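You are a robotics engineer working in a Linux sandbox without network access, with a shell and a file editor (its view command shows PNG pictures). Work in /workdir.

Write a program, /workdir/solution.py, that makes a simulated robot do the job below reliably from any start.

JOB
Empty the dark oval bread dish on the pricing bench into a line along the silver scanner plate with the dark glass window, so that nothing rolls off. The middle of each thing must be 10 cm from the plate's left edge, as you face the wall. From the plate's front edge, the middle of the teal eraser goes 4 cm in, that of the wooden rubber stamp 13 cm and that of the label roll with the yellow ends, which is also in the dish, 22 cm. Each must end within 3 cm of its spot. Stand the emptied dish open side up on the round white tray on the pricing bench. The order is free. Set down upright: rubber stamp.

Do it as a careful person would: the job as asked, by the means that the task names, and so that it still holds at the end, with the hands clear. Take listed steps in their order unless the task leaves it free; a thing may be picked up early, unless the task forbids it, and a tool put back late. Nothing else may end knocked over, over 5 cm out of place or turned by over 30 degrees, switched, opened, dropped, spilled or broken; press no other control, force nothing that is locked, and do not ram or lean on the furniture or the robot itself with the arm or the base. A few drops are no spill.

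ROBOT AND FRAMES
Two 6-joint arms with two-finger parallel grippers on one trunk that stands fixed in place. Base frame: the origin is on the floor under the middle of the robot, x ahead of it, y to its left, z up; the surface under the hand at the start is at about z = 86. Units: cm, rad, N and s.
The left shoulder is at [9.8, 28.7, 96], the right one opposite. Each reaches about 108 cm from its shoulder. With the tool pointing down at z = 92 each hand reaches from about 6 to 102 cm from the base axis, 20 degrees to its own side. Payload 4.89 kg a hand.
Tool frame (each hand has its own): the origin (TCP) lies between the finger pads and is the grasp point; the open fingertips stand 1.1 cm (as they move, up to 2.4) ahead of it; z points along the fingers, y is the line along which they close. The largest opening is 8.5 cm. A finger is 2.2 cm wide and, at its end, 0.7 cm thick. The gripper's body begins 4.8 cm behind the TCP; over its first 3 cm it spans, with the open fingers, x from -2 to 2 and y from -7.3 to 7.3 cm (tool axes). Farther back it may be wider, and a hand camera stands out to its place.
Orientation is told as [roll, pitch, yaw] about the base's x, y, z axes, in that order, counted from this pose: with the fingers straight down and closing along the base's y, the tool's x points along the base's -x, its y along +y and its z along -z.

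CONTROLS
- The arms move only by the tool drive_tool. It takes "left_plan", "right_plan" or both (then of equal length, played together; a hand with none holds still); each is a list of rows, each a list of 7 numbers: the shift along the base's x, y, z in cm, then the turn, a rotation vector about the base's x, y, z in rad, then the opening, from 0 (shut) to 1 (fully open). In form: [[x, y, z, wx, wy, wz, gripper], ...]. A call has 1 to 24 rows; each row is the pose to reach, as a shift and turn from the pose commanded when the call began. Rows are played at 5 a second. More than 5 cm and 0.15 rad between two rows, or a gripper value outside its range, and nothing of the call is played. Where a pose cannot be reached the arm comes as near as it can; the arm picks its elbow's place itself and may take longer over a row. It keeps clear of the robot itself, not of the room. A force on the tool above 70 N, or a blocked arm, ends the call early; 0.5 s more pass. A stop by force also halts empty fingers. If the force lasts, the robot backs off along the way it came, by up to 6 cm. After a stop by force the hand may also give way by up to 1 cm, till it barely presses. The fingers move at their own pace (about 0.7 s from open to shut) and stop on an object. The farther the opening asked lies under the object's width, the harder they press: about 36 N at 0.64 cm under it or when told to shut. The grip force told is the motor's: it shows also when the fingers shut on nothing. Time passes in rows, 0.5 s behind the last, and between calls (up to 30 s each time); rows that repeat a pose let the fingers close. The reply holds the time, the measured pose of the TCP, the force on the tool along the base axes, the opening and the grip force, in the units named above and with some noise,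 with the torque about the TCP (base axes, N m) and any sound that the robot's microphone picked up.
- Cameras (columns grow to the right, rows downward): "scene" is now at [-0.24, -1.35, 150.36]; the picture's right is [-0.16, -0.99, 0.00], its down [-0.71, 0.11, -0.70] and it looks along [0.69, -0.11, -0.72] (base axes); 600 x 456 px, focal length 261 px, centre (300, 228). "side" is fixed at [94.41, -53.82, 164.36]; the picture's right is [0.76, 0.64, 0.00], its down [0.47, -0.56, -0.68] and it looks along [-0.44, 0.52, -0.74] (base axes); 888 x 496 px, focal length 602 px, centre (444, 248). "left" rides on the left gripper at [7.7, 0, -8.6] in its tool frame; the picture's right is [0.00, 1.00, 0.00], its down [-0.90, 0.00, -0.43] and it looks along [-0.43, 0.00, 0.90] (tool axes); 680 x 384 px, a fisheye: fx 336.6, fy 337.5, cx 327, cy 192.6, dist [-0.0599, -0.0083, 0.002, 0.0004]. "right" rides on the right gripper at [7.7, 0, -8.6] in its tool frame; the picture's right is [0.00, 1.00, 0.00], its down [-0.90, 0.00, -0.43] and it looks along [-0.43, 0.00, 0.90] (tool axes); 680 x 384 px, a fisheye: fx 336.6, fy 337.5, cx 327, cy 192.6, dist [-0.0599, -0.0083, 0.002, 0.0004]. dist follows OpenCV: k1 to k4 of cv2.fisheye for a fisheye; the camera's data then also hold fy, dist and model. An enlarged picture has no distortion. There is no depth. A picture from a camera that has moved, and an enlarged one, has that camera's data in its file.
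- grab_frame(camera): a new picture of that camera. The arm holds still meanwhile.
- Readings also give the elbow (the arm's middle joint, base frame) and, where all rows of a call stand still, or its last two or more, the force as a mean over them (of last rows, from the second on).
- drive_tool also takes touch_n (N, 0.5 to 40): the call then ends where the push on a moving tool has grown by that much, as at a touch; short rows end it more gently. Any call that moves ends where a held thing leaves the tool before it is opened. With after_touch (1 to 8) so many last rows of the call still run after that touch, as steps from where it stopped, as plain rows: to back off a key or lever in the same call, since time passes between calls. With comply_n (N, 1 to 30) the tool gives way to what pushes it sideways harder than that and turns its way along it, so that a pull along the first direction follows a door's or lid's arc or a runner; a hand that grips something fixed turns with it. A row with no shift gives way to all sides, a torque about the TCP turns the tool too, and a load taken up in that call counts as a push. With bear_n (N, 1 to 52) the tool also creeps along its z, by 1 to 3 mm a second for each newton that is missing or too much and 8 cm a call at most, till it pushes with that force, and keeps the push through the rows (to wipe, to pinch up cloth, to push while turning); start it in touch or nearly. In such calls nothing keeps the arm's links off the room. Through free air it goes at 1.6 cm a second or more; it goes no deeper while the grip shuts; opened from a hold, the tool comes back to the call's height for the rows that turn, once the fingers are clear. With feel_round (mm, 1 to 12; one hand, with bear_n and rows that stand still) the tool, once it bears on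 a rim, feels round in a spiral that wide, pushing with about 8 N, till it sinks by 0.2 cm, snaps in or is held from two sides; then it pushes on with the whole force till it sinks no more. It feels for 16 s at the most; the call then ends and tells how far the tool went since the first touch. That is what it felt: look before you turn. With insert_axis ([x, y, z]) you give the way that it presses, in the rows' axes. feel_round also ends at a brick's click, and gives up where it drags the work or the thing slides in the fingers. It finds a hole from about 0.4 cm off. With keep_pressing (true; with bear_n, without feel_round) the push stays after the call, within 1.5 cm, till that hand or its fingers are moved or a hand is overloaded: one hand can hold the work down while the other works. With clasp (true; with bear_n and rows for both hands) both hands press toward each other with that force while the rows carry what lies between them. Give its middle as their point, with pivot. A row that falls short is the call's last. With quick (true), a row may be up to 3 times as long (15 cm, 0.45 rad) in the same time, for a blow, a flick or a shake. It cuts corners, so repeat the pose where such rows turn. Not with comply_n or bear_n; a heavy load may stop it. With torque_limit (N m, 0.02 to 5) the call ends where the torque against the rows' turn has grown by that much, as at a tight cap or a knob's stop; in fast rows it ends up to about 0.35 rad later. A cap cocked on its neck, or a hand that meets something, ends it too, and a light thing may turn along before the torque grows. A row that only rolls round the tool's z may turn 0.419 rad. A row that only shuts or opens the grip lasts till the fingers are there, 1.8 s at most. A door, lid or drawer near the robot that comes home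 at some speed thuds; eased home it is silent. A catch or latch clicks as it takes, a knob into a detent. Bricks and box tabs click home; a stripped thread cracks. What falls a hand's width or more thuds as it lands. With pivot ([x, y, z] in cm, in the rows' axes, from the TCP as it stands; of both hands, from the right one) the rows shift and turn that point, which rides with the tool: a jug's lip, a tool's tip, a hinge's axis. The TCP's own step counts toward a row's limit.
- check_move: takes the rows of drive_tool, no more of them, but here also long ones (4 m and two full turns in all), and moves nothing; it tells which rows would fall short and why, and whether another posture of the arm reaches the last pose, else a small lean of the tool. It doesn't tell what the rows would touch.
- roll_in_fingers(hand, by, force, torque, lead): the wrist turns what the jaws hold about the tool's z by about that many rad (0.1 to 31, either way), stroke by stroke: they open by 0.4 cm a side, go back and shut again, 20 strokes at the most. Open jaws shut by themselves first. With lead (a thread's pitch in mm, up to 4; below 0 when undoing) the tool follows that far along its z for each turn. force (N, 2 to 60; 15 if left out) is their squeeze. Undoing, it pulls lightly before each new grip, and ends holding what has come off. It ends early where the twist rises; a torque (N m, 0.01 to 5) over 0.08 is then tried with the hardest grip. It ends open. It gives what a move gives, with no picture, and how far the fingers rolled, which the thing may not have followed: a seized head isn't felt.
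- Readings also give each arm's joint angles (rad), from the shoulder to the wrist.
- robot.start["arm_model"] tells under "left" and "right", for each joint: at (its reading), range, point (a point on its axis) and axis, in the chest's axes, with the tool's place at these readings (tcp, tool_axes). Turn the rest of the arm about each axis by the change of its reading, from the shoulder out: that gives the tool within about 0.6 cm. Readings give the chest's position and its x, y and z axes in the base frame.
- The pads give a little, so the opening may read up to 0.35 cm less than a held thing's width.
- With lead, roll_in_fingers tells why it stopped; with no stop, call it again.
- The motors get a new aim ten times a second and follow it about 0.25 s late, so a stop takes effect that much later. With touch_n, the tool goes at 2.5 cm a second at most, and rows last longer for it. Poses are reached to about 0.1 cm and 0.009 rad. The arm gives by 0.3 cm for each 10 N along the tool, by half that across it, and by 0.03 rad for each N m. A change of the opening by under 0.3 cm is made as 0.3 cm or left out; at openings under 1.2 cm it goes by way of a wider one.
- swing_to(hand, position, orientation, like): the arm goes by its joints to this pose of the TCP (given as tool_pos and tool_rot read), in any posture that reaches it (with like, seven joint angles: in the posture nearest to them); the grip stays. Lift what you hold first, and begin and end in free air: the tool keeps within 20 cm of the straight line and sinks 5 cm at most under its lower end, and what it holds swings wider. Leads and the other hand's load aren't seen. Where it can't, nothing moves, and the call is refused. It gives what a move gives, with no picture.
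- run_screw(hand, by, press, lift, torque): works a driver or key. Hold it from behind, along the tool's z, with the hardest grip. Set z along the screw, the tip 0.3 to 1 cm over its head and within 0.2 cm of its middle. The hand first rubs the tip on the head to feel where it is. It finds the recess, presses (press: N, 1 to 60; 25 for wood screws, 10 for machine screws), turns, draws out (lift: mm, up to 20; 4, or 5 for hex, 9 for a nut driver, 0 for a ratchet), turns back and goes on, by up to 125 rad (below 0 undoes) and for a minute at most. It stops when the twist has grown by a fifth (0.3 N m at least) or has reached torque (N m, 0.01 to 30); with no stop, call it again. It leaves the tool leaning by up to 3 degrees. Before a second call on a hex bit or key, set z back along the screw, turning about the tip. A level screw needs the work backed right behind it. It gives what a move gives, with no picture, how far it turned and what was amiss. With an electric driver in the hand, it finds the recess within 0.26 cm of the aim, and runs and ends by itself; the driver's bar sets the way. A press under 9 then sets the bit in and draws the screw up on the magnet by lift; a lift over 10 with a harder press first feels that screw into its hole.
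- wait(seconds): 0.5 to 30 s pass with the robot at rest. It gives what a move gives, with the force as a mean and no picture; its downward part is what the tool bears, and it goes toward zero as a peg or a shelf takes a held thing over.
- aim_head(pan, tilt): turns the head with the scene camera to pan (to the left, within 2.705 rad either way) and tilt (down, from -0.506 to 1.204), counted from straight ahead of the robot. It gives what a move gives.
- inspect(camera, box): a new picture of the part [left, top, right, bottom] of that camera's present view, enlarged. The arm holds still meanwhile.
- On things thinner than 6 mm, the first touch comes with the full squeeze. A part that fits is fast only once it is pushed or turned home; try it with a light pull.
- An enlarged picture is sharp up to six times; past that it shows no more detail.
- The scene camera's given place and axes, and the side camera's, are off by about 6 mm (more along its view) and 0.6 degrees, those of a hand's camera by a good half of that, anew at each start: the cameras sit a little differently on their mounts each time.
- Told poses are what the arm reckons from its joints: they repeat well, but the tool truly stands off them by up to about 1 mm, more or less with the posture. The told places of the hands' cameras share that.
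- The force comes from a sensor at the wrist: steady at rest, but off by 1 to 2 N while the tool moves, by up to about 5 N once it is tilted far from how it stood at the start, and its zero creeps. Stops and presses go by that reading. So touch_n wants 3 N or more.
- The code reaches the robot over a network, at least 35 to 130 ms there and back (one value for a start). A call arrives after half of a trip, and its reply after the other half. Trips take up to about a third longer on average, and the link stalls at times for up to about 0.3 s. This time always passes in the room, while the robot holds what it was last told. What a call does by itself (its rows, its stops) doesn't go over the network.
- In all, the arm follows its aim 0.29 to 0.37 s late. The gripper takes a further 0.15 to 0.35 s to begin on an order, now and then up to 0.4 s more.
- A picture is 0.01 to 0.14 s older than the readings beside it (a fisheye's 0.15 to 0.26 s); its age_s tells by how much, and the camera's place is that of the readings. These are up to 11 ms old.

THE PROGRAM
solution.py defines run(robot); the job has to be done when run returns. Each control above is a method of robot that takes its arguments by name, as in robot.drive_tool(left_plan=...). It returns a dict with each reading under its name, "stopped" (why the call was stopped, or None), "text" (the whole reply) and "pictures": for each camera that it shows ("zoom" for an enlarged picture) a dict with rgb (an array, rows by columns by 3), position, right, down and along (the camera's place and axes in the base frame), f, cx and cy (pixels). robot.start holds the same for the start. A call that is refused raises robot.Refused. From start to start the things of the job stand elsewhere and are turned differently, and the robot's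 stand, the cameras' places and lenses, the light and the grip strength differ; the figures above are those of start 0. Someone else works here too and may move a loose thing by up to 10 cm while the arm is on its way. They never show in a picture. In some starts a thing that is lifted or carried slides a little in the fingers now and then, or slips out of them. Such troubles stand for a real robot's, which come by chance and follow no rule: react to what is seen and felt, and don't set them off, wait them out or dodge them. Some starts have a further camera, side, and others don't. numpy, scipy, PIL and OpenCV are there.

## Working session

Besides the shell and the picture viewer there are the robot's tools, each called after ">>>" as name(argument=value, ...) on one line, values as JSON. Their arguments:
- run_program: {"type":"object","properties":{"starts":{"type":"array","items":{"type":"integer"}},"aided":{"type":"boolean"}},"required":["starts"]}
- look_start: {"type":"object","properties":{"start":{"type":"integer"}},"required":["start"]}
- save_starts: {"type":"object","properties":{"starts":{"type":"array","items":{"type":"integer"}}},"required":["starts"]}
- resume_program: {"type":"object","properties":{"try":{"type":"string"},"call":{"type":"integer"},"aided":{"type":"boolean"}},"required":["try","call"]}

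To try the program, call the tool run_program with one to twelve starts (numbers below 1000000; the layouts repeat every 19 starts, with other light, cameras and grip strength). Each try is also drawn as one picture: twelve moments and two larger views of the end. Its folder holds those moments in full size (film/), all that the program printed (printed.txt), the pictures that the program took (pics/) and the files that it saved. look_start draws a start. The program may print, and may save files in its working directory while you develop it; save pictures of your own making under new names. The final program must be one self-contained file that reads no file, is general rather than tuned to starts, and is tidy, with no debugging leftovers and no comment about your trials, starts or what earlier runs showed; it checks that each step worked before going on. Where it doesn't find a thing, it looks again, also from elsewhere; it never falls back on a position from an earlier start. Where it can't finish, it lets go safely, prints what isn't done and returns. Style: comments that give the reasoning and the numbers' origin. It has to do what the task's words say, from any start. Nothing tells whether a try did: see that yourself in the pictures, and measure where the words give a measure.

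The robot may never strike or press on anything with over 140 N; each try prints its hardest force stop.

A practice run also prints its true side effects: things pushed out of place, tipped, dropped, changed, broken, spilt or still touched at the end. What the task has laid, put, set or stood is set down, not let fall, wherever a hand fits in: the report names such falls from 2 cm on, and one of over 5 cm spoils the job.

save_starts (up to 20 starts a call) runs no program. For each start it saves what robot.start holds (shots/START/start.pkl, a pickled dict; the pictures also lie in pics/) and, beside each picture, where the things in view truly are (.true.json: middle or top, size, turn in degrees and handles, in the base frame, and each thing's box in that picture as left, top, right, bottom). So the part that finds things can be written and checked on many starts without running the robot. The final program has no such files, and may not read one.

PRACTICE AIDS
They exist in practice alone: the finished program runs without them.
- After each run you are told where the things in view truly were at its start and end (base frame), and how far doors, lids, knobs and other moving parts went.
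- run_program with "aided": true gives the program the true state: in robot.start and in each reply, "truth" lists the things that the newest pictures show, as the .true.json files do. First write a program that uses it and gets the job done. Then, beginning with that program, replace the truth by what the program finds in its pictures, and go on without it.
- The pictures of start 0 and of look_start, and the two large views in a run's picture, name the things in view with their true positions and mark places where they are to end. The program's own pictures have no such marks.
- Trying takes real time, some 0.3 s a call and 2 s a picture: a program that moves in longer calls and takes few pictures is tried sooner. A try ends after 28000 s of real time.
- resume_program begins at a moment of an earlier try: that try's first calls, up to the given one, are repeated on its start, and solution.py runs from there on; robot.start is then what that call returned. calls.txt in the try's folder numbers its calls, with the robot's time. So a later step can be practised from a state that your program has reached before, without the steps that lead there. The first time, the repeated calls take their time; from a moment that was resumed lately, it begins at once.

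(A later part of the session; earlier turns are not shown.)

```bash
cd /workdir && cat build.sh && wc -l src/* dev/*.py && cat src/1_base.py src/2_things.py
```

```text
#!/bin/bash
# build.sh [extra files...]
cd /workdir; cat src/[1-5]*.py "$@" > solution.py; python3 -c "import solution" && wc -l solution.py
   180 src/1_base.py
   261 src/2_things.py
   383 src/3_sight.py
   156 src/4_arm.py
   501 src/5_job.py
    30 dev/an.py
    21 dev/col.py
    16 dev/drop.py
    13 dev/e1.py
    24 dev/explib.py
    62 dev/meas.py
    11 dev/meas2.py
    19 dev/meas3.py
    31 dev/ol.py
     6 dev/sub.py
    25 dev/t1.py
    17 dev/t2.py
    29 dev/t3.py
     8 dev/t4.py
    29 dev/t5.py
    15 dev/troub.py
    76 dev/wrap.py
  1913 total
"""Empty the bread dish into a line on the scanner plate and stand the dish on the tray.

The head camera tells roughly where plate, dish and tray are. A hand camera then looks
from several sides, and a shape model of each thing is fitted to those pictures. Grasp
and set-down are chosen together, by clearance and reach. Every step is checked by sight
or feel; whatever was moved, missed or dropped is searched for and taken again.

Units: cm, rad, N. Poses are 4 x 4 matrices in the base frame. The shapes of the things
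and of the gripper are their own measures; no place of any thing is assumed.
"""
from collections import namedtuple
from copy import copy
from itertools import product

import cv2
import numpy as np
from numpy.linalg import inv, norm
from scipy.linalg import block_diag
from scipy.ndimage import map_coordinates
from scipy.spatial.transform import Rotation

# From the task: the bench's height, the line's place on the plate, the gripper.
BENCH = 86.0
FROM_LEFT_EDGE = 10.0
FROM_FRONT_EDGE = {"eraser": 4.0, "rubber stamp": 13.0, "label roll": 22.0}
FULL_OPENING = 8.5
FINGERS_DOWN = np.diag([-1.0, 1.0, -1.0])
CAMERA_ON_TOOL = np.array([7.7, 0.0, -8.6])

X, Y, UP = np.eye(3)


class Stuck(Exception):
    """A step cannot be done, and trying it again would not help."""


class Slipped(Exception):
    """The held thing has left the fingers."""


# ---------------------------------------------------------------- geometry

def unit(vectors):
    return vectors / np.maximum(norm(vectors, axis=-1, keepdims=True), 1e-9)


def turn(vector):
    return Rotation.from_rotvec(vector).as_matrix()


def turn_vector(axes):
    return Rotation.from_matrix(axes).as_rotvec()


def tilt_vector(direction):
    """The smallest turn that takes the vertical to this direction."""
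    return unit(np.cross(UP, direction)) * np.arccos(np.clip(direction[2], -1, 1))


def frame(axes, origin):
    axes, origin = np.asarray(axes, float), np.asarray(origin, float)
    pose = np.zeros(np.broadcast_shapes(axes.shape[:-2], origin.shape[:-1]) + (4, 4))
    pose[..., :3, :3], pose[..., :3, 3], pose[..., 3, 3] = axes, origin, 1
    return pose


def shifted(pose, by):
    return frame(pose[..., :3, :3], pose[..., :3, 3] + by)


def nudged(pose, step):
    """The pose shifted by step[:3] and turned about its own origin by step[3:6]."""
    return frame(turn(step[3:6]) @ pose[:3, :3], pose[:3, 3] + step[:3])


def apply(pose, points):
    return points @ np.swapaxes(pose[..., :3, :3], -1, -2) + pose[..., None, :3, 3]


def apart(first, second):
    """Level distance between two poses."""
    return norm(first[:2, 3] - second[:2, 3])


def is_near(first, second, cm, rad):
    return norm((first - second)[:3, 3]) < cm and norm(turn_vector(first[:3, :3] @ second[:3, :3].T)) < rad


def around(count, span=2 * np.pi):
    return np.arange(count) * span / count


def ring(radius, z, count=24):
    angles = around(count)
    return np.column_stack([radius * np.cos(angles), radius * np.sin(angles), np.full(count, z)])


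def corners(xs, ys, zs):
    return np.array(list(product(xs, ys, zs)), float)


def along_edges(polygon, spacing):
    polygon = np.asarray(polygon, float)
    return np.vstack([np.linspace(a, b, int(np.ceil(norm(b - a) / spacing)), endpoint=False)
                      for a, b in zip(polygon, np.roll(polygon, -1, axis=0))])


def outward(loop):
    """Level normals of a loop of points that runs anticlockwise."""
    return unit(np.cross(np.roll(loop, -1, axis=0) - np.roll(loop, 1, axis=0), UP))


def box_gap(points, half):
    """Signed distance from a box; with (radius, height) points, from a cylinder."""
    beyond = np.abs(points) - half
    return norm(np.maximum(beyond, 0), axis=-1) + np.minimum(beyond.max(axis=-1), 0)


def radial(points):
    return np.stack([norm(points[..., :2], axis=-1), points[..., 2]], axis=-1)


# ---------------------------------------------------------------- the gripper's shape

def fingertip(opening):
    """How far the tips stand ahead of the TCP: they swing on links 5.7 cm long,
    which gives the task's 1.1 cm when open and 2.4 cm when shut."""
    return np.sqrt(5.7 ** 2 - (opening / 2 - 0.52) ** 2) - 3.25


def gripper_parts(opening):
    """Surface points of the gripper's convex parts, in the tool frame."""
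    face, tip = opening / 2, fingertip(opening)
    pad = [(face, tip), (face + 0.7, tip), (face + 0.7, tip - 3.75), (face, tip - 3.75)]
    back = [(face + 0.7, tip - 0.6), (face + 1.35, tip - 0.8), (face + 1.35, tip - 3.75)]
    links = [(face + 0.2, tip - 3.9), (face + 1.35, tip - 3.75), (face + 3.1, tip - 4.6),
             (6.8, -6.2 - 0.6 * face), (3.7, -9.0), (0.7, -7.5)]
    body = [(1.8, -4.8), (4.2, -8.0), (3.8, -10.0), (-3.8, -10.0), (-4.2, -8.0), (-1.8, -4.8)]

    def prism(polygon, half_width, spacing, side=1):
        return np.array([(x, side * y, z) for y, z in along_edges(polygon, spacing)
                         for x in (-half_width, 0, half_width)])

    return [prism(body, 1.5, 1.5)] + [
        prism(polygon, half_width, spacing, side) for side in (-1, 1)
        for polygon, half_width, spacing in ((pad, 1.1, 1.0), (back, 0.75, 1.0), (links, 1.7, 1.3))]


def gripper_points(opening):
    """The whole hand: fingers and body, then the camera, the box opposite it and the housing."""
    return np.vstack(gripper_parts(opening) + [
        corners((6.3, 8.2, 10.0), (-1.4, 0, 1.4), (-11.6, -8.2)),
        corners((-5.7, -3.5), (-2.5, 0, 2.5), (-12.0, -8.0)),
        ring(3.9, -10.0, 10), ring(3.9, -14.0, 10)])


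# hold: the tool's pose in the thing's frame; width: the thing's between the pads; opening:
# the fingers' on the way in and out; up: the thing's own direction that is up once it is set down.
Grasp = namedtuple("Grasp", "hold width opening up cost")

# Leans of the tool about its closing line. The large ones serve to stand up a fallen
# thing: its quarter turn is shared between the taking and the setting down.
LEANS = (0.0, 0.2, -0.2, 0.35, -0.35, 0.5, -0.5, 0.65, -0.65, 0.8, -0.8, 0.95, -0.95)
# Where there is no room for that, it is taken from its side and first laid down in the open.
# That costs as much as a very poor direct grasp.
SIDE_LEANS = (1.25, -1.25, 1.57, -1.57, 1.9, -1.9)
DETOUR = 5.0


def pinch(point, closing, along, width, inset):
    """The tool's pose at which the shut pads meet the point `inset` behind their tips."""
    axes = np.column_stack([np.cross(closing, along), closing, along])
    return frame(axes, point - along * (fingertip(width) - inset))


def round_pinches(top, leans=LEANS):
    """Closing lines and tool directions all round an axis, coming from its `top` end."""
    for closing, lean in product(ring(1.0, 0.0), leans):
        yield closing, -top * np.cos(lean) - np.cross(closing, top) * np.sin(lean), abs(lean)


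# ---------------------------------------------------------------- the things

class Thing:
    """A shape in its own frame, and its pose as last seen (None: not known).

    skin: points on its surface. own_gap: signed distance of points in its frame.
    tops: those of its own directions that may point up when it stands as it should.
    """
    pose = None
    tops = (UP,)

    def top(self):
        return apply(self.pose, self.skin)[:, 2].max()

    def tilt(self):
        return np.arccos(min(1.0, np.max(np.dot(self.tops, self.pose[2, :3]))))

    def gap(self, points):
        """Signed distance of base-frame points; anything over 4 cm counts as 4."""
        local = apply(inv(self.pose), points)
        near = np.all((local > self.skin.min(0) - 4) & (local < self.skin.max(0) + 4), axis=-1)
        gaps = np.full(near.shape, 4.0)
        gaps[near] = np.minimum(self.own_gap(local[near]), 4.0)
        return gaps


class Outlined(Thing):
    """A large thing, known by a level outline between light and dark.

    outline, lighter: its points, and the way to the lighter side. wall: normals of the
    outer wall under them; where that wall faces a camera, the outline has no contrast.
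    bold: which of the points have contrast in any light. yaws: the turns that a search must try.
    """
    bold = np.full(160, True)


class Plate(Outlined):
    """28 x 20 cm, 0.2 thick, with a dark 15 x 11 cm window in its middle; x runs to the wall."""
    name = "scanner plate"
    half = np.array([14.0, 10.0])
    floor = 0.2
    yaws = around(60, np.pi) - np.pi / 2

    def __init__(self):
        edge, window = (along_edges([(x, -y, self.floor), (x, y, self.floor),
                                     (-x, y, self.floor), (-x, -y, self.floor)], spacing)
                        for (x, y), spacing in ((self.half, 0.8), ((7.5, 5.5), 0.4)))
        self.outline = np.vstack([edge, window])
        self.lighter = np.vstack([-outward(edge), outward(window)])
        self.wall = np.tile(-UP, (len(self.outline), 1))
        # From some sides the steel is just as grey as the bench.
        self.bold = np.arange(len(self.outline)) >= len(edge)

    def carries(self, local):
        return np.all(np.abs(local[:2]) < self.half)

    def spot(self, item):
        """Facing the wall, the front edge is at -x and the left edge at +y."""
        return self.pose @ frame(np.eye(3), [FROM_FRONT_EDGE[item.name] - self.half[0],
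                                             self.half[1] - FROM_LEFT_EDGE, self.floor])


class Tray(Outlined):
    """25.4 cm across and 3.2 high; its flat floor is 21 cm across."""
    name = "round tray"
    floor = 0.3
    yaws = (0.0,)

    def __init__(self):
        self.outline = ring(12.7, 3.0, 160)
        self.lighter = -outward(self.outline)
        self.wall = unit(3.0 * outward(self.outline) - 1.9 * UP)
        self.skin = np.vstack([ring(12.7, 3.2), ring(10.8, 0.0)])

    def carries(self, local):
        return norm(local[:2]) < 11.5

    def own_gap(self, points):
        return box_gap(radial(points) - (11.7, 1.6), (1.0, 1.6))


class Dish(Outlined):
    """26.4 x 13.1 cm at the rim and 6.7 high. Every level cut is the same superellipse,
    scaled: `scales` gives the outer wall at `heights`. The wall is 0.3 cm thick."""
    name = "bread dish"
    half = np.array([13.2, 6.55])
    power = 2.7
    heights = (0.0, 2.0, 4.0, 5.4, 6.6)
    scales = (0.636, 0.715, 0.792, 0.872, 1.0)
    floor = 0.4
    yaws = around(45, np.pi)

    def __init__(self):
        rim = ring(1.0, 0.0, 160) * (*self.half, 0)
        rim /= self.scale_at(rim)[:, None]
        self.outline = rim + self.heights[-1] * UP
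        self.lighter = outward(rim)
        flare = (1 - self.scales[0]) * np.sum(rim * self.lighter, axis=1, keepdims=True)
        self.wall = unit(self.heights[-1] * self.lighter - flare * UP)
        self.skin = np.vstack([rim[::4] * scale + height * UP
                               for height, scale in zip(self.heights, self.scales)])

    def scale_at(self, points):
        return np.sum(np.abs(points[..., :2] / self.half) ** self.power, axis=-1) ** (1 / self.power)

    def carries(self, local):
        return self.scale_at(local) < np.interp(local[2], self.heights, self.scales)

    def own_gap(self, points):
        """Hands come from above, so the room under the flared wall counts as solid."""
        scale = np.maximum(self.scale_at(points), 1e-3)
        height = np.clip(points[:, 2], 0, self.heights[-1])
        share = np.abs(points[:, :2] / self.half) / scale[:, None]
        per_cm = np.maximum(norm(share ** (self.power - 1) / self.half, axis=1), 1 / self.half[0])
        wall, lower = (np.interp(h, self.heights, self.scales) for h in (height, height - 0.5))
        level = (scale - wall) / per_cm + 0.15
        over = points[:, 2] - height
        to_rim = np.hypot((scale - 1) / per_cm + 0.15, points[:, 2] - self.heights[-1])
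        slope = (wall - lower) / per_cm / 0.5
        to_wall = (slope * over - level) / np.hypot(1, slope)
        past_rim = (over > 0) & (level * slope + over > 0)
        return np.maximum(np.where(past_rim, to_rim, to_wall) - 0.15, (scale - 1) / per_cm)

    def grasps(self):
        """By the wall, halfway along a long side, where the weight has the least lever.
        Over its top 3 cm that wall leans out by 0.46 rad."""
        for side, facing in product((-1, 1), (-1, 1)):
            along = -np.array([0, side * np.sin(0.46), np.cos(0.46)])
            hold = pinch(np.array([0, side * 5.05, 3.6]), facing * np.cross(X, along), along, 0.4, 0.0)
            yield Grasp(hold, 0.4, 3.2, UP, 0.0)


class Item(Thing):
    """A small thing, known by its colour; its frame lies in its middle.

    hues: the colour's range in degrees, after white balance. patches(eye, sure): the convex
    parts that a camera at `eye` may see in that colour, or surely does. blob: their middle.
    postures: the orientations from which a fit sets out. sides: what points up once it has fallen over.
    """
    blob = np.zeros(3)
    sides = (Y, -Y)

    def has_fallen(self):
        return self.tilt() > 0.7


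class Roll(Item):
    """7 cm across and 6 high, yellow at both ends. It is stood on an end, so it cannot roll."""
    name = "label roll"
    hues = (39, 66)
    blob = 3.0 * UP
    tops = (UP, -UP)
    sides = (X, -X, Y, -Y)

    def __init__(self):
        self.skin = np.vstack([ring(3.5, z, 16) for z in (-3.0, -1.0, 1.0, 3.0)])
        self.ends = {side: ring(3.5, 3.0 * side, 40) for side in (-1, 1)}
        self.postures = [turn(yaw * UP) @ turn(tilt * Y)
                         for tilt, count in ((0, 1), (0.7, 6), (np.pi / 2, 12)) for yaw in around(count)]

    def patches(self, eye, sure):
        return [end for side, end in self.ends.items() if side * eye[2] > 3.2]

    def own_gap(self, points):
        return box_gap(radial(points), (3.5, 3.0))

    def grasps(self):
        """Across it, as deep as the dish allows. There is little room, so the fingers
        pass it by only 0.45 cm: twice what sight and arm together are off."""
        for top in self.tops:
            if self.pose[2, :3] @ top > -0.5:
                for (closing, along, lean), depth in product(round_pinches(top), (0.6, 0.9, 1.3, 2.0, 2.8)):
                    hold = pinch((3.0 - depth) * top, closing, along, 7.0, 1.1)
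                    yield Grasp(hold, 7.0, 7.9, top, 0.5 * lean + 0.8 * max(0, 2.0 - depth))
        if self.has_fallen():
            for closing, along, lean in round_pinches(UP, SIDE_LEANS):
                yield Grasp(pinch(0 * UP, closing, along, 7.0, 0.7), 7.0, 7.9, unit(along * (-1, -1, 0)),
                            DETOUR + abs(np.cos(lean)))


class Stamp(Item):
    """A 6.2 x 3.2 cm wooden block on a thin rubber die, with a turned handle; 7.8 cm high."""
    name = "rubber stamp"
    hues = (17, 38)

    def __init__(self):
        def turned(*profile):
            return np.vstack([ring(radius, z, 16) for radius, z in profile])

        self.parts = [corners((-3.05, 3.05), (-1.55, 1.55), (-3.6, -2.35)),
                      turned((0.9, -2.6), (0.75, 0.2)),
                      turned((0.75, -0.2), (1.35, 1.4), (1.52, 1.9), (1.56, 2.3),
                             (1.46, 2.8), (1.15, 3.3), (0.65, 3.68), (0.05, 3.9))]
        self.skin = np.vstack([corners(np.linspace(-3.1, 3.1, 5), (-1.6, 0, 1.6), (-3.9, -2.35)),
                               self.parts[2][::2]])
        self.postures = [turn(yaw * UP) for yaw in around(4, np.pi)] + [
            turn(yaw * UP) @ turn(tilt * Y) @ turn(spin * UP) for tilt, count in ((0.7, 6), (np.pi / 2, 8))
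            for yaw, spin in product(around(count), (0, np.pi / 2))]

    def patches(self, eye, sure):
        """One side of the block bears a white label, so only the block's top is sure."""
        block, *handle = self.parts
        return [block[1::2] if sure else block, *handle]

    def own_gap(self, points):
        return np.minimum.reduce([box_gap(points + 3.1 * UP, (3.1, 1.6, 0.8)),
                                  box_gap(radial(points), (0.95, 2.4)),
                                  norm(points - 2.25 * UP, axis=-1) - 1.6])

    def grasps(self):
        """By the knob, best in the middle of the pads, which leaves room for sliding either way.
        Fallen, it may also be taken by the neck, which is nearer to its balance."""
        for (closing, along, lean), inset in product(round_pinches(UP), (1.6, 1.1, 0.7)):
            hold = pinch(2.25 * UP, closing, along, 3.1, inset)
            for opening, cost in ((5.0, 0.0), (4.0, 0.4)):
                yield Grasp(hold, 3.1, opening, UP, cost + 0.5 * lean + 1.6 - inset)
        if self.has_fallen():
            for (closing, along, lean), (height, width), spare in product(
                    round_pinches(UP, SIDE_LEANS), ((-0.8, 1.8), (2.25, 3.1)), (0.9, 0.45)):
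                yield Grasp(pinch(height * UP, closing, along, width, 1.0), width, width + 2 * spare,
                            np.copysign(1, -along[1]) * Y, DETOUR + 2 - abs(along[1]) - spare + 0.2 * height)


class Eraser(Item):
    """6.2 x 2.2 x 1.2 cm, in a teal sleeve that leaves 2.3 cm of it white at the -x end."""
    name = "eraser"
    hues = (170, 200)
    half = np.array([3.1, 1.1, 0.6])
    blob = 1.11 * X
    tops = (UP, -UP)

    def __init__(self):
        self.sleeve = corners((-0.75, 2.97), (-1.1, 1.1), (-0.6, 0.6))
        self.skin = corners(np.linspace(-3.1, 3.1, 5), (-1.1, 1.1), (-0.6, 0.6))
        self.postures = [turn(yaw * UP) @ turn(tilt) for yaw in around(6, np.pi)
                         for tilt in (0 * X, np.pi / 2 * X, 0.8 * Y, -0.8 * Y)]

    def patches(self, eye, sure):
        """A side in the shade has too little colour, so only the face turned most to the camera is sure."""
        facing = ((eye - self.sleeve) * np.sign(self.sleeve))[:, 1:]
        seen = np.any(facing >= (max(facing.max(), 0) if sure else 0), axis=1)
        return [self.sleeve[seen]] if seen.any() else []

    def own_gap(self, points):
        return box_gap(points, self.half)

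    def grasps(self):
        """From whichever long face is up: across it, or by its ends where a wall is beside it. The tips go
        to 0.2 cm from its underside, for the longest hold. From its narrow side it is turned flat by the ends."""
        upper = 1 + np.argmax(np.abs(self.pose[2, 1:3]))
        top = np.eye(3)[upper] * np.sign(self.pose[2, upper])
        for (axis, cost), sign, lean, spare, raised in product(
                ((3 - upper, 0.0), (0, 0.8)), (-1, 1), LEANS, (0.9, 0.4), (0.2, 0.5)):
            closing, width = sign * np.eye(3)[axis], 2 * self.half[axis]
            tips = top * (raised + 1.1 * abs(np.sin(lean)) - self.half[upper])
            yield Grasp(pinch(tips, closing, turn(lean * closing) @ -top, width, 0.0), width, width + 2 * spare, top,
                        cost + 2 * abs(lean) + 0.5 - spare + 2 * raised + DETOUR * (upper == 1))
        if upper == 1:
            for face, sign in product(self.tops, (-1, 1)):
                yield Grasp(pinch(0.4 * face, sign * X, -unit(top + face), 6.2, 0.0), 6.2, 8.0, face, 1.0)
```

```bash
cd /workdir && cat src/3_sight.py
```

```text
# ---------------------------------------------------------------- pictures

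DEBUG=None
class View:
    """An undistorted picture with its camera. `mount` corrects the camera's told pose."""

    def __init__(self, picture, mount):
        self.told = frame(np.column_stack([picture[k] for k in ("right", "down", "along")]), picture["position"])
        self.pose = self.told @ mount
        self.f, self.centre = picture["f"], np.array([picture["cx"], picture["cy"]])
        rgb = cv2.GaussianBlur(np.asarray(picture["rgb"], np.float32), (0, 0), 0.8)
        self.grey = rgb.mean(axis=2)
        # Bench, plate, dish and tray are all grey, so the median tint is the colour cast.
        lit = (self.grey > 40) & (rgb.max(axis=2) < 240)
        if lit.any():
            rgb /= np.median(rgb[lit] / self.grey[lit, None], axis=0)
        self.hsv = cv2.cvtColor(rgb, cv2.COLOR_RGB2HSV)
        self.clear = np.pad(np.ones(np.array(self.grey.shape) - 6, np.uint8), 3)
        self.rim = np.zeros_like(self.clear)

    @property
    def eye(self):
        return self.pose[:3, 3]

    def local(self, points):
        return (points - self.eye) @ self.pose[:3, :3]

    def project(self, points):
        local = self.local(points)
        return local[..., :2] / np.maximum(local[..., 2:], 0.3) * self.f + self.centre

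    def pixels_per_cm(self, points):
        return self.f / np.maximum(self.local(points)[..., 2], 0.3)

    def ray(self, pixel):
        return unit(self.pose[:3, :3] @ np.append((pixel - self.centre) / self.f, 1.0))

    def on_level(self, pixel, z):
        ray = self.ray(pixel)
        return self.eye + ray * (z - self.eye[2]) / min(ray[2], -1e-3)

    def draw(self, parts):
        """The pixels that these convex parts cover."""
        mask = np.zeros(self.grey.shape, np.uint8)
        for points in parts:
            cv2.fillConvexPoly(mask, cv2.convexHull(np.rint(self.project(points)).astype(np.int32)), 1)
        return mask

    def without(self, parts, border):
        """This view, but for what these parts hide and so many pixels round it."""
        view = copy(self)
        view.clear = self.clear & ~cv2.dilate(self.draw(parts), np.ones((2 * border + 1,) * 2, np.uint8))
        return view

    def remounted(self, mount):
        view = copy(self)
        view.pose = self.told @ mount
        return view

    def mark_rim(self, dish):
        """Where a colour ends along the dish's rim, that is no border of the thing itself."""
        rim = apply(dish.pose, dish.outline)
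        for pixel, size in zip(self.project(rim), self.pixels_per_cm(rim)):
            cv2.circle(self.rim, np.rint(pixel).astype(int).tolist(), int(min(0.45 * size, 30)), 1, cv2.FILLED)

    def shows(self, points):
        return sample(self.clear, self.project(points), order=0) > 0

    def mask(self, item, near):
        """Pixels of the item's colour, for an item about as far off as the point `near`."""
        # The things' saturation is about 0.45, that of the greys under 0.2. Cutting at half the
        # nearby colour's strength keeps blur and reflected light from swelling a patch.
        hue, saturation, value = cv2.split(self.hsv)
        strength = saturation * value * ((hue > item.hues[0]) & (hue < item.hues[1]) & (saturation > 0.23))
        brush = cv2.getStructuringElement(cv2.MORPH_ELLIPSE, (2 * int(0.2 * self.pixels_per_cm(near) + 0.5) + 1,) * 2)
        mask = ((strength > 11) & (strength > 0.45 * cv2.dilate(strength, brush))).astype(np.uint8)
        if isinstance(item, Stamp):
            # The roll's card core has the colour of wood.
            mask &= 1 - cv2.dilate(self.mask(Roll, near), brush)
        # The brush is 0.4 cm wide: it closes over print and wipes out the roll's thin stripes.
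        mask = cv2.morphologyEx(cv2.medianBlur(mask, 3), cv2.MORPH_CLOSE, brush)
        cv2.drawContours(mask, contours(mask), -1, 1, cv2.FILLED)
        return cv2.morphologyEx(mask, cv2.MORPH_OPEN, brush)

    def blobs(self, mask):
        """Where patches of a thing's size (1.5 to 60 square cm) would lie on the bench."""
        _, _, stats, middles = cv2.connectedComponentsWithStats(mask & self.clear)
        places = [self.on_level(middle, BENCH + 3.5) for middle in middles[1:]]
        return [place for place, area in zip(places, stats[1:, cv2.CC_STAT_AREA])
                if 1.5 < area / self.pixels_per_cm(place) ** 2 < 60]


def sample(image, pixels, order=1):
    return map_coordinates(image, [pixels[..., 1], pixels[..., 0]], order=order, mode="nearest")


def contours(mask):
    return cv2.findContours(mask, cv2.RETR_EXTERNAL, cv2.CHAIN_APPROX_NONE)[0]


# ---------------------------------------------------------------- fitting shapes

# A fit's play: each column is a step (three shifts, three turns) by which it may well stray.
LEVEL = np.diag([5.0, 5.0, 0.0, 0.0, 0.0, 0.5])
FREE = np.diag([5.0, 5.0, 5.0, 1.0, 1.0, 1.0])
# The task's figure for the hand cameras' mounts: a good 3 mm and 0.3 degrees.
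MOUNT_PLAY = np.diag([0.35, 0.35, 0.5, 0.006, 0.006, 0.006])


def play_in_fingers(tool, pose):
    """Between the pads a thing can slide along their faces and swing about the closing line, but little else."""
    shifts, turns = tool[:3, :3] * (0.15, 0.05, 0.3), tool[:3, :3] * (0.02, 0.08, 0.02)
    return np.block([[shifts, np.cross(turns.T, (pose - tool)[:3, 3]).T], [0 * shifts, turns]])


def edge_terms(view, pose, points, normals, pixels):
    """How far (cm) seen edge pixels lie off the model's points, along the picture normals,
    and how that changes with a step of the thing (6 columns) and of the camera (6 more)."""
    local = view.local(points)
    across = np.column_stack([normals, -np.sum(normals * local[:, :2], axis=1) / local[:, 2]])
    misses = np.sum((pixels - view.project(points)) * normals, axis=1) / view.pixels_per_cm(points)
    in_base = across @ view.pose[:3, :3].T
    return misses, np.hstack([in_base, np.cross(points - pose[:3, 3], in_base), -across, -np.cross(local, across)])


def ranked(fits):
    return sorted(fits, key=lambda fit: -fit[0])


def best_step(misses, slopes, weights, strayed, play):
    """One Gauss-Newton step; `strayed` counts up how much of the play is used. Neighbouring edge
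    pixels err together, so each counts as a poor measurement (0.15 cm) against the first guess."""
    slopes = slopes @ play
    weighted = slopes * weights[:, None] / 0.15 ** 2
    amounts = np.linalg.solve(weighted.T @ slopes + np.eye(len(strayed)), weighted.T @ misses - strayed)
    strayed += amounts
    return play @ amounts


def outline_in_view(view, thing, pose):
    """The outline's points that can show contrast in this view, their lighter sides, and which are bold."""
    points = apply(pose, thing.outline)
    seen = view.shows(points) & (np.sum((view.eye - points) * (thing.wall @ pose[:3, :3].T), axis=1) < 0)
    return points[seen], thing.lighter[seen] @ pose[:3, :3].T, thing.bold[seen]


def outline_edges(view, points, lighter, within):
    """For each point, the steepest rise to the lighter side within so many cm."""
    pixels = view.project(points)
    tangents = unit(view.project(points + 0.01 * np.cross(UP, lighter)) - pixels)
    normals = tangents[:, ::-1] * (-1, 1)
    steps = np.linspace(-1, 1, 41)
    offsets = np.maximum(within * view.pixels_per_cm(points), 2.5)[:, None] * steps
    probes = pixels[:, None] + offsets[..., None] * normals[:, None]
    light, dark = (sample(view.grey, probes + side * normals[:, None]) for side in (1.5, -1.5))
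    best = np.arange(len(points)), np.argmax((light - dark) * (1 - 0.3 * steps ** 2), axis=1)
    # The bench's speckle and the cameras' grain stay under a step of 8 per cent.
    return normals, probes[best], light[best] > 1.08 * dark[best] + 1


def fit_outline(views, thing, pose, play=LEVEL, calibrate=False, reach=1.2):
    """Fit a large thing's pose to edges within `reach` cm, and if asked the camera's mount too.

    Returns the share of the bold outline that lies on edges in the worst view, the pose, and the mount.
    """
    mount = inv(views[0].told) @ views[0].pose
    play = block_diag(play, MOUNT_PLAY * calibrate)
    strayed = np.zeros(12)
    for within in (reach, *np.geomspace(reach, 0.3, 7), 0.3):
        terms, shares = [], []
        for view in views:
            points, lighter, bold = outline_in_view(view, thing, pose)
            if bold.sum() > 0.15 * thing.bold.sum():
                normals, pixels, strong = outline_edges(view, points, lighter, within)
                misses, slopes = edge_terms(view, pose, points, normals, pixels)
                fine = np.maximum(0.15, 1.0 / view.pixels_per_cm(points))
                terms.append((misses, slopes, strong / (1 + (misses / np.maximum(within / 3, fine / 2)) ** 2)))
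                shares.append(np.mean((strong & (np.abs(misses) < fine))[bold]))
        if not terms:
            return 0.0, pose, mount
        step = best_step(*map(np.concatenate, zip(*terms)), strayed, play)
        pose = nudged(pose, step)
        mount = mount @ frame(turn(step[9:]), step[6:9])
        views = [view.remounted(mount) for view in views]
    return min(shares), pose, mount


def broad_contrast(view, thing, pose):
    """The share of the bold outline whose sides still differ 1 and 2 cm away from it.
    A patterned cloth has edges everywhere, but fails this."""
    points, lighter, bold = outline_in_view(view, thing, pose)
    light, dark = (sample(view.grey, view.project(points[bold] + np.multiply.outer(away, lighter[bold])))
                   for away in ((1, 2), (-1, -2)))
    return np.sum(light > 1.15 * dark) / max(light.size, 1)


def search_outline(view, thing, middle, radius):
    """Slide the outline over the picture, redrawn as seen from above, and fit the best
    few matches. Returns the best pose and its share of edges."""
    cell, half = 0.35, 52  # cm a pixel; the largest outline, the plate's, fits into 52 of them
    steps = np.arange(-int(radius / cell) - half, int(radius / cell) + half + 1) * cell
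    grid = np.stack(np.meshgrid(middle[0] + steps, middle[1] + steps, BENCH + thing.outline[0, 2]), axis=-1)[:, :, 0]
    shown = view.shows(grid).astype(np.float32)
    level = np.log(cv2.GaussianBlur(sample(view.grey, view.project(grid)), (0, 0), 1.0) + 5)
    rise_y, rise_x = np.gradient(level)
    # Strong edges all count alike, so that neither light nor glare decides.
    damping = shown / (np.hypot(rise_x, rise_y) + 0.03)
    scores = []
    for yaw in thing.yaws:
        axes = turn(yaw * UP)
        seen = thing.wall @ axes.T @ (view.eye - middle) < 0
        columns, rows = np.rint((thing.outline[seen] @ axes.T)[:, :2] / cell).astype(int).T + half
        kernels = np.zeros((2 * half + 1, 2 * half + 1, 3), np.float32)
        np.add.at(kernels, (rows, columns), (thing.lighter[seen] @ axes.T + UP) / len(rows))
        along_x, along_y, share = (cv2.filter2D(image, -1, kernel)[half:-half, half:-half] for image, kernel
                                   in zip((rise_x * damping, rise_y * damping, shown), cv2.split(kernels)))
        scores.append((along_x + along_y) / np.maximum(share, 0.5))
    best, which = np.max(scores, axis=0), np.argmax(scores, axis=0)
    # The head's camera is off most along its view, so from afar the height is left some play.
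    afar = view.eye[2] > BENCH + 50
    play = LEVEL + np.diag([0, 0, float(afar), 0, 0, 0])
    fits = []
    for _ in range(3):
        row, column = np.unravel_index(np.argmax(best), best.shape)
        guess = frame(turn(thing.yaws[which[row, column]] * UP), [*grid[row + half, column + half, :2], BENCH])
        share, pose, _ = fit_outline([view], thing, guess, play)
        contrast = broad_contrast(view, thing, pose)
        pose[2, 3] = BENCH
        fits.append((share + contrast + 2 * best[row, column], pose, share * (contrast > 0.5 or not afar)))
        if DEBUG is not None: DEBUG.append((pose,share,contrast,best[row,column]))
        best[max(row - 8, 0):row + 9, max(column - 8, 0):column + 9] = -1
    return ranked(fits)[0][1:]


def border_pixels(view, mask, middle, radius):
    """At most 120 border pixels of the colour within `radius` cm of a point, away from fingers and rim."""
    pixels = np.vstack([np.zeros((0, 2))] + [contour[:, 0] for contour in contours(mask)])
    near = norm(pixels - view.project(middle), axis=1) < radius * view.pixels_per_cm(middle)
    pixels = pixels[near & (sample(view.clear & ~view.rim, pixels, order=0) > 0)]
    return pixels[::1 + len(pixels) // 120]


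def patches_in_base(view, item, pose, sure):
    return [apply(pose, patch) for patch in item.patches((view.eye - pose[:3, 3]) @ pose[:3, :3], sure)]


def silhouette_terms(view, item, pose, pixels, sure):
    """Pair each border pixel with the nearest side of the model's silhouette (outside is positive)."""
    gaps = np.full(len(pixels), np.inf)
    points, normals = np.zeros((len(pixels), 3)), np.zeros((len(pixels), 2))
    for patch in patches_in_base(view, item, pose, sure):
        drawn = view.project(patch)
        order = cv2.convexHull(drawn.astype(np.float32), returnPoints=False)[:, 0]
        after = np.roll(order, -1)
        sides = drawn[after] - drawn[order]
        out = unit(sides[:, ::-1] * (1, -1))
        beyond = pixels @ out.T - np.sum(drawn[order] * out, axis=1)
        side, gap = beyond.argmax(axis=1), beyond.max(axis=1)
        share = np.sum((pixels - drawn[order[side]]) * sides[side], axis=1) / (np.sum(sides[side] ** 2, axis=1) + 1e-9)
        nearest = patch[order[side]] + np.clip(share, 0, 1)[:, None] * (patch[after[side]] - patch[order[side]])
        closer = gap < gaps
        gaps[closer], points[closer], normals[closer] = gap[closer], nearest[closer], out[side[closer]]
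    if np.isinf(gaps).any():
        # Colour where the model shows none: a clear miss that no small step mends.
        return np.ones(len(pixels)), np.zeros((len(pixels), 12))
    # A border pixel's middle lies half a pixel inside the true border.
    return edge_terms(view, pose, points, normals, pixels + 0.5 * normals)


def border_terms(view, item, pose, pixels):
    """A border may lie anywhere between what is surely coloured and what may be."""
    (outer, outer_slopes), (inner, inner_slopes) = (silhouette_terms(view, item, pose, pixels, sure)
                                                    for sure in (False, True))
    return (np.maximum(outer, 0) + np.minimum(inner, 0),
            outer_slopes * (outer > 0)[:, None] + inner_slopes * (inner < 0)[:, None])


def fit_item(sightings, item, pose, play, scales):
    """Fit a small thing's pose to (view, border pixels) pairs; returns a score up to 1 and the pose.

    Colour outside the model always tells against it. A border inside may be where
    something else hides the thing, so it is given up sooner.
    """
    strayed = np.zeros(6)
    for scale in scales:
        misses, slopes = map(np.concatenate, zip(*[border_terms(view, item, pose, pixels)
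                                                   for view, pixels in sightings]))
        weights = 1 / (1 + (misses / np.where(misses > 0, 1.5 * scale, scale)) ** 2) ** 2
        step = best_step(misses, slopes[:, :6], weights, strayed, play)
        pose = nudged(pose, step)
    return np.mean(np.exp(-(misses / 0.15) ** 2)) - np.mean(misses > 0.3), pose


# The misses (cm) that still pull on a fit, from round to round.
ROUGH = (3.0, 2.0, 1.5, 1.0, 0.7, 0.5, 0.4)
FINE = (0.7, 0.5, 0.4, 0.3, 0.3, 0.2, 0.2, 0.2, 0.15, 0.15, 0.15, 0.15)


def coloured_share(view, mask, item, pose):
    drawn = view.draw(patches_in_base(view, item, pose, sure=True)) & view.clear
    return np.sum(drawn & mask) / (np.sum(drawn) + 100)


def sightings_near(views, masks, place):
    """The colour's borders in each view that shows this place, and the point where their rays meet."""
    for reach in (7.5, 6.0):
        sightings = [(view, border_pixels(view, mask, place, reach)) for view, mask in zip(views, masks)]
        sightings = [(view, pixels) for view, pixels in sightings if len(pixels) >= 25 and view.shows(place[None])]
        across = [np.eye(3) - np.outer(*[view.ray(pixels.mean(axis=0))] * 2) for view, pixels in sightings]
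        # The faint pull to the first guess keeps the point defined where rays are few or parallel.
        place = np.linalg.solve(sum(across) + 0.01 * np.eye(3),
                                sum(a @ view.eye for a, (view, _) in zip(across, sightings)) + 0.01 * place)
    return sightings, place


def standing_fits(sightings, item, pose, level):
    """Fits of the item standing on that level, on each of its faces that is turned somewhat down.
    Sight is least sure of height and tilt, and things mostly stand, so these fits get a head start."""
    for top in item.tops + item.sides:
        if pose[2, :3] @ top > 0.3:
            standing = nudged(pose, np.append(np.zeros(3), -tilt_vector(pose[:3, :3] @ top)))
            standing[2, 3] = level - np.min(item.skin @ top)
            score, standing = fit_item(sightings, item, standing, LEVEL, FINE)
            yield score + 0.2, standing


def search_item(views, item, middle, radius, level_at):
    """The item's pose, whichever way it lies, within `radius` of a point; None if nothing fits."""
    masks = [view.mask(item, middle) for view in views]
    tried, best = [], (0.45, None)
    for blob in (blob for view, mask in zip(views, masks) for blob in view.blobs(mask)):
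        sightings, place = sightings_near(views, masks, blob)
        if len(sightings) < 2 or norm((place - middle)[:2]) > radius or any(norm(place - old) < 1.5 for old in tried):
            continue
        tried.append(place)
        rough = [fit_item(sightings, item, frame(axes, place - axes @ item.blob), FREE, ROUGH) for axes in item.postures]
        fits = [fit_item(sightings, item, pose, FREE, FINE) for _, pose in ranked(rough)[:5]]
        for _, pose in ranked(fits)[:3]:
            fits += standing_fits(sightings, item, pose, level_at(pose))
        for score, pose in fits:
            foot = apply(pose, item.skin)[:, 2].min() - BENCH
            shown = max(coloured_share(view, mask, item, pose) for view, mask in zip(views, masks))
            if score > best[0] and shown > 0.55 and -0.7 < foot < 5.0:
                best = score, pose
    pose = best[1]
    return white_end_found(views, item, pose) if pose is not None and isinstance(item, Eraser) else pose


def white_end_found(views, eraser, pose):
    """The sleeve looks the same either way round. The bare end is where the picture is lighter than
    the sleeve and has an edge on three sides; where glare hides both, the last known way decides."""
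    def evidence(pose):
        total = 0.0 if eraser.pose is None else 0.3 * is_near(pose, eraser.pose, 1.0, np.inf)
        for view in views:
            toward = unit(view.eye - pose[:3, 3]) @ pose[:3, :3]
            axis = 1 + np.argmax(np.abs(toward[1:]))
            normal, wide = np.eye(3)[axis] * np.sign(toward[axis]), eraser.half[3 - axis]
            face = pose @ frame(np.column_stack([X, np.cross(normal, X), normal]), normal * eraser.half)

            def shades(xs, ys):
                grey = sample(view.grey, view.project(apply(face, corners(xs, ys, (0,)))))
                return np.log(grey + 5).reshape(len(xs), len(ys))

            bare, inner, over = (-2.7, -2.2, -1.7, -1.2), (-0.6 * wide, 0.6 * wide), np.linspace(-0.3, 0.4, 6)
            crossings = shades(bare, wide + over), shades(bare, -wide - over), shades(-3.1 - over, inner).T
            total += np.mean(shades(bare, inner) > np.median(shades((-0.4, 0.5, 1.5, 2.6), inner)) + 0.1)
            total += min(1.0, *(np.median(np.ptp(crossing, axis=1)) / 0.25 for crossing in crossings))
        if DEBUG is not None: DEBUG.append(total)
        return total

    return max(pose, pose @ frame(turn(np.pi * UP), 2 * eraser.blob), key=evidence)


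def track_item(view, item, pose, play):
    """The item's pose near an expected one, from one picture; None if it is not there."""
    mask = view.mask(item, pose[:3, 3])
    pixels = border_pixels(view, mask, pose[:3, 3], 6.5)
    if len(pixels) < 25:
        return None
    score, pose = ranked(fit_item([(view, pixels)], item, pose, play, scales) for scales in (FINE, ROUGH + FINE))[0]
    return pose if score > 0.35 and coloured_share(view, mask, item, pose) > 0.4 else None
```

```bash
cd /workdir && cat src/4_arm.py
```

```text
# ---------------------------------------------------------------- the robot

class Link:
    """The robot, with its newest readings at hand."""

    def __init__(self, robot):
        self.robot, self.now = robot, robot.start

    def do(self, control, **arguments):
        """Returns why the call was stopped, or None."""
        self.now = getattr(self.robot, control)(**arguments)
        return self.now["stopped"]

    def picture(self, camera, box):
        return self.robot.inspect(camera=camera, box=[int(side) for side in box])["pictures"]["zoom"]

    def head_view(self, pan=0.0, tilt=0.8, field=0.85):
        """A picture from the head, reaching `field` focal lengths to either side."""
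        if norm(np.subtract(self.now["head pan, tilt"], (pan, tilt))) > 0.03:
            self.do("aim_head", pan=pan, tilt=tilt)
            self.do("wait", seconds=0.5)
        lens = self.robot.start["pictures"]["scene"]
        centre = np.array([lens["cx"], lens["cy"]])
        half = centre * min(1.0, field * lens["f"] / lens["cx"])
        return View(self.picture("scene", [*(centre - half), *(centre + half)]), np.eye(4))


class Arm:
    """One arm with its gripper and camera. It keeps the elbow-up posture that it starts in."""

    def __init__(self, link, name):
        self.link, self.name = link, name
        self.side = 1 if name == "left" else -1
        self.mount, self.calibrated = np.eye(4), False
        self.asked = FULL_OPENING
        model = link.robot.start["arm_model"][name]
        joints, axes = np.array(model["point"]), np.array(model["axis"])
        self.base = joints[0] + link.now["chest position"]
        self.offset = abs((joints[5] - joints[0]) @ axes[1])
        self.length = sum(norm(np.cross(joints[a] - joints[b], axes[1])) for a, b in ((3, 1), (4, 3)))
        self.wrist_length = abs((joints[6] - joints[5]) @ axes[5])
        self.hand_length = abs((model["tcp"] - joints[5]) @ axes[6])

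    def reading(self, name):
        return self.link.now[f"{self.name}_{name}"]

    @property
    def pose(self):
        axes = Rotation.from_euler("xyz", self.reading("tool_rot")).as_matrix() @ FINGERS_DOWN
        return frame(axes, self.reading("tool_pos"))

    def posture(self, poses):
        """For tool poses: the arm's heading, its unused length, the last joint's angle,
        and the middles of the three wrist joints."""
        wrist = poses[..., :3, 3] - self.hand_length * poses[..., :3, 2]
        out = (wrist - self.base)[..., :2]
        heading = (np.arctan2(out[..., 1], out[..., 0])
                   + self.side * np.arcsin(self.offset / np.maximum(norm(out, axis=-1), self.offset)))
        leftward = np.stack([-np.sin(heading), np.cos(heading), np.zeros_like(heading)], axis=-1)
        ahead = unit(np.cross(poses[..., :3, 2], leftward))
        knuckle = wrist - self.wrist_length * ahead
        forearm_end = knuckle + self.side * self.offset * leftward
        twist = np.arctan2(*(-np.sum(poses[..., :3, k] * ahead, axis=-1) for k in (1, 0)))
        slack = self.length - norm(forearm_end - self.base, axis=-1)
        return heading, slack, twist, np.stack([wrist, knuckle, forearm_end], axis=-2)

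    def strain(self, poses):
        """The cost of a stretched arm and a wound-up wrist; infinite out of reach.
        The last joint ends at 3.05 rad, and with over 62 cm of slack the arm folds onto itself."""
        _, slack, twist, _ = self.posture(poses)
        cost = 0.1 * np.abs(twist) + 0.1 * np.maximum(6 - slack, 0)
        return np.where((slack > 1.5) & (slack < 62) & (np.abs(twist) < 2.8), cost, np.inf)

    def between(self, start, goal):
        """Poses from start to goal, about 1 cm or 0.03 rad apart. The yaw is counted from the
        arm's heading, so that the wrist never tries to turn through its end stop."""
        def numbers(pose):
            lean = tilt_vector(-pose[:3, 2])
            level = turn(-lean) @ pose[:3, :3] @ FINGERS_DOWN
            heading, _, twist, _ = self.posture(pose)
            yaw = np.arctan2(level[1, 0], level[0, 0])
            return np.array([*pose[:3, 3], *lean, yaw + 2 * np.pi * np.round((heading + twist - yaw) / (2 * np.pi))])

        first, last = numbers(start), numbers(goal)
        way = np.linspace(first, last, 2 + int(max(norm((last - first)[:3]), norm((last - first)[3:]) / 0.03)))
        return frame(turn(way[:, 3:6]) @ turn(way[:, 6:] * UP) @ FINGERS_DOWN, way[:, :3])

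    def rows_for(self, poses):
        start = self.pose
        return np.hstack([poses[:, :3, 3] - start[:3, 3], turn_vector(poses[:, :3, :3] @ start[:3, :3].T)])

    def plan(self, rows):
        return {f"{self.name}_plan": [[*map(float, row), min(1.0, self.asked / FULL_OPENING)] for row in rows]}

    def move(self, *stops, **options):
        """Go through the poses, easing in and out. Returns why it was stopped, or None."""
        way = np.concatenate([self.between(a, b)[1:] for a, b in zip((self.pose, *stops), stops)])
        while len(way):
            rows = np.vstack([np.zeros(6), self.rows_for(way)])
            steps = np.diff(rows, axis=0)
            # Lengths in rows, a tenth under a row's limits. A call takes 20 of them, 2 more
            # to ease, and 2 at rest, since a picture is up to 0.26 s older than its readings.
            lengths = np.append(0, np.cumsum(np.maximum(norm(steps[:, :3], axis=1) / 4.5,
                                                        norm(steps[:, 3:], axis=1) / 0.135)))
            last = np.searchsorted(lengths, 20, side="right") - 1
            count = int(np.ceil(lengths[last])) + 2
            speeds = np.minimum(np.minimum(np.arange(1, count + 1), np.arange(count, 0, -1)), 3)
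            marks = np.append(np.cumsum(speeds) / np.sum(speeds), [1, 1]) * lengths[last]
            played = np.column_stack([np.interp(marks, lengths, column) for column in rows.T])
            stopped = self.link.do("drive_tool", **self.plan(played), **options)
            if stopped:
                return stopped
            way = way[last:]
        return None

    def reaches(self, *stops):
        """The robot's own check of a way, which also knows where it would meet itself."""
        way = np.concatenate([self.between(a, b)[::-15][::-1] for a, b in zip((self.pose, *stops), stops)])
        return "fall short" not in self.link.robot.check_move(**self.plan(self.rows_for(way[-24:])))["text"]

    def is_at(self, pose, within=0.4):
        return is_near(self.pose, pose, within, 0.05)

    def grip(self, opening):
        """The fingers may take 0.75 s to begin and 0.7 s to travel: five rows and the call's tail."""
        self.asked = opening
        self.link.do("drive_tool", **self.plan(np.zeros((5, 6))))

    def holds(self, width):
        """The motor's force shows also on nothing, so the opening tells. Pads give by up to 0.35 cm."""
        return max(width - 0.6, 0.15) < self.reading("grip_width") < width + 0.6

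    def view(self, wide=False):
        """An enlarged picture, which is sharp and undistorted: some 75 degrees across, or 95."""
        lens = self.link.robot.start["pictures"][self.name]
        centre, half = np.array([lens["cx"], lens["cy"]]), lens["f"] * np.array([0.76 if wide else 0.6, 0.37])
        view = View(self.link.picture(self.name, [*(centre - half), *(centre + half)]), self.mount)
        return view.without([apply(self.pose, part) for part in gripper_parts(self.reading("grip_width"))],
                            border=7 if self.calibrated else 22)

    def viewpoint(self, point, yaw, pitch, distance):
        """A tool pose from which the camera sees the point, a little above the fingers.
        Where that is out of reach, the whole pose leans toward the arm's base. None if that fails."""
        sight = np.array([-0.35, 0.0, 0.937])
        hinge = unit(np.cross(UP, self.base - point))
        for lean in np.arange(0, 0.75, 0.1):
            axes = turn(lean * hinge) @ turn(yaw * UP) @ turn(pitch * Y) @ FINGERS_DOWN
            pose = frame(axes, point - axes @ (distance * sight + CAMERA_ON_TOOL))
            # Back off along the line of sight till all of the hand is 14 cm over the bench.
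            lacking = BENCH + 14 - apply(pose, gripper_points(FULL_OPENING))[:, 2].min()
            pose = shifted(pose, max(lacking, 0) * axes @ sight / min((axes @ sight)[2], -0.4))
            if np.isfinite(self.strain(pose)):
                return pose
        return None
```

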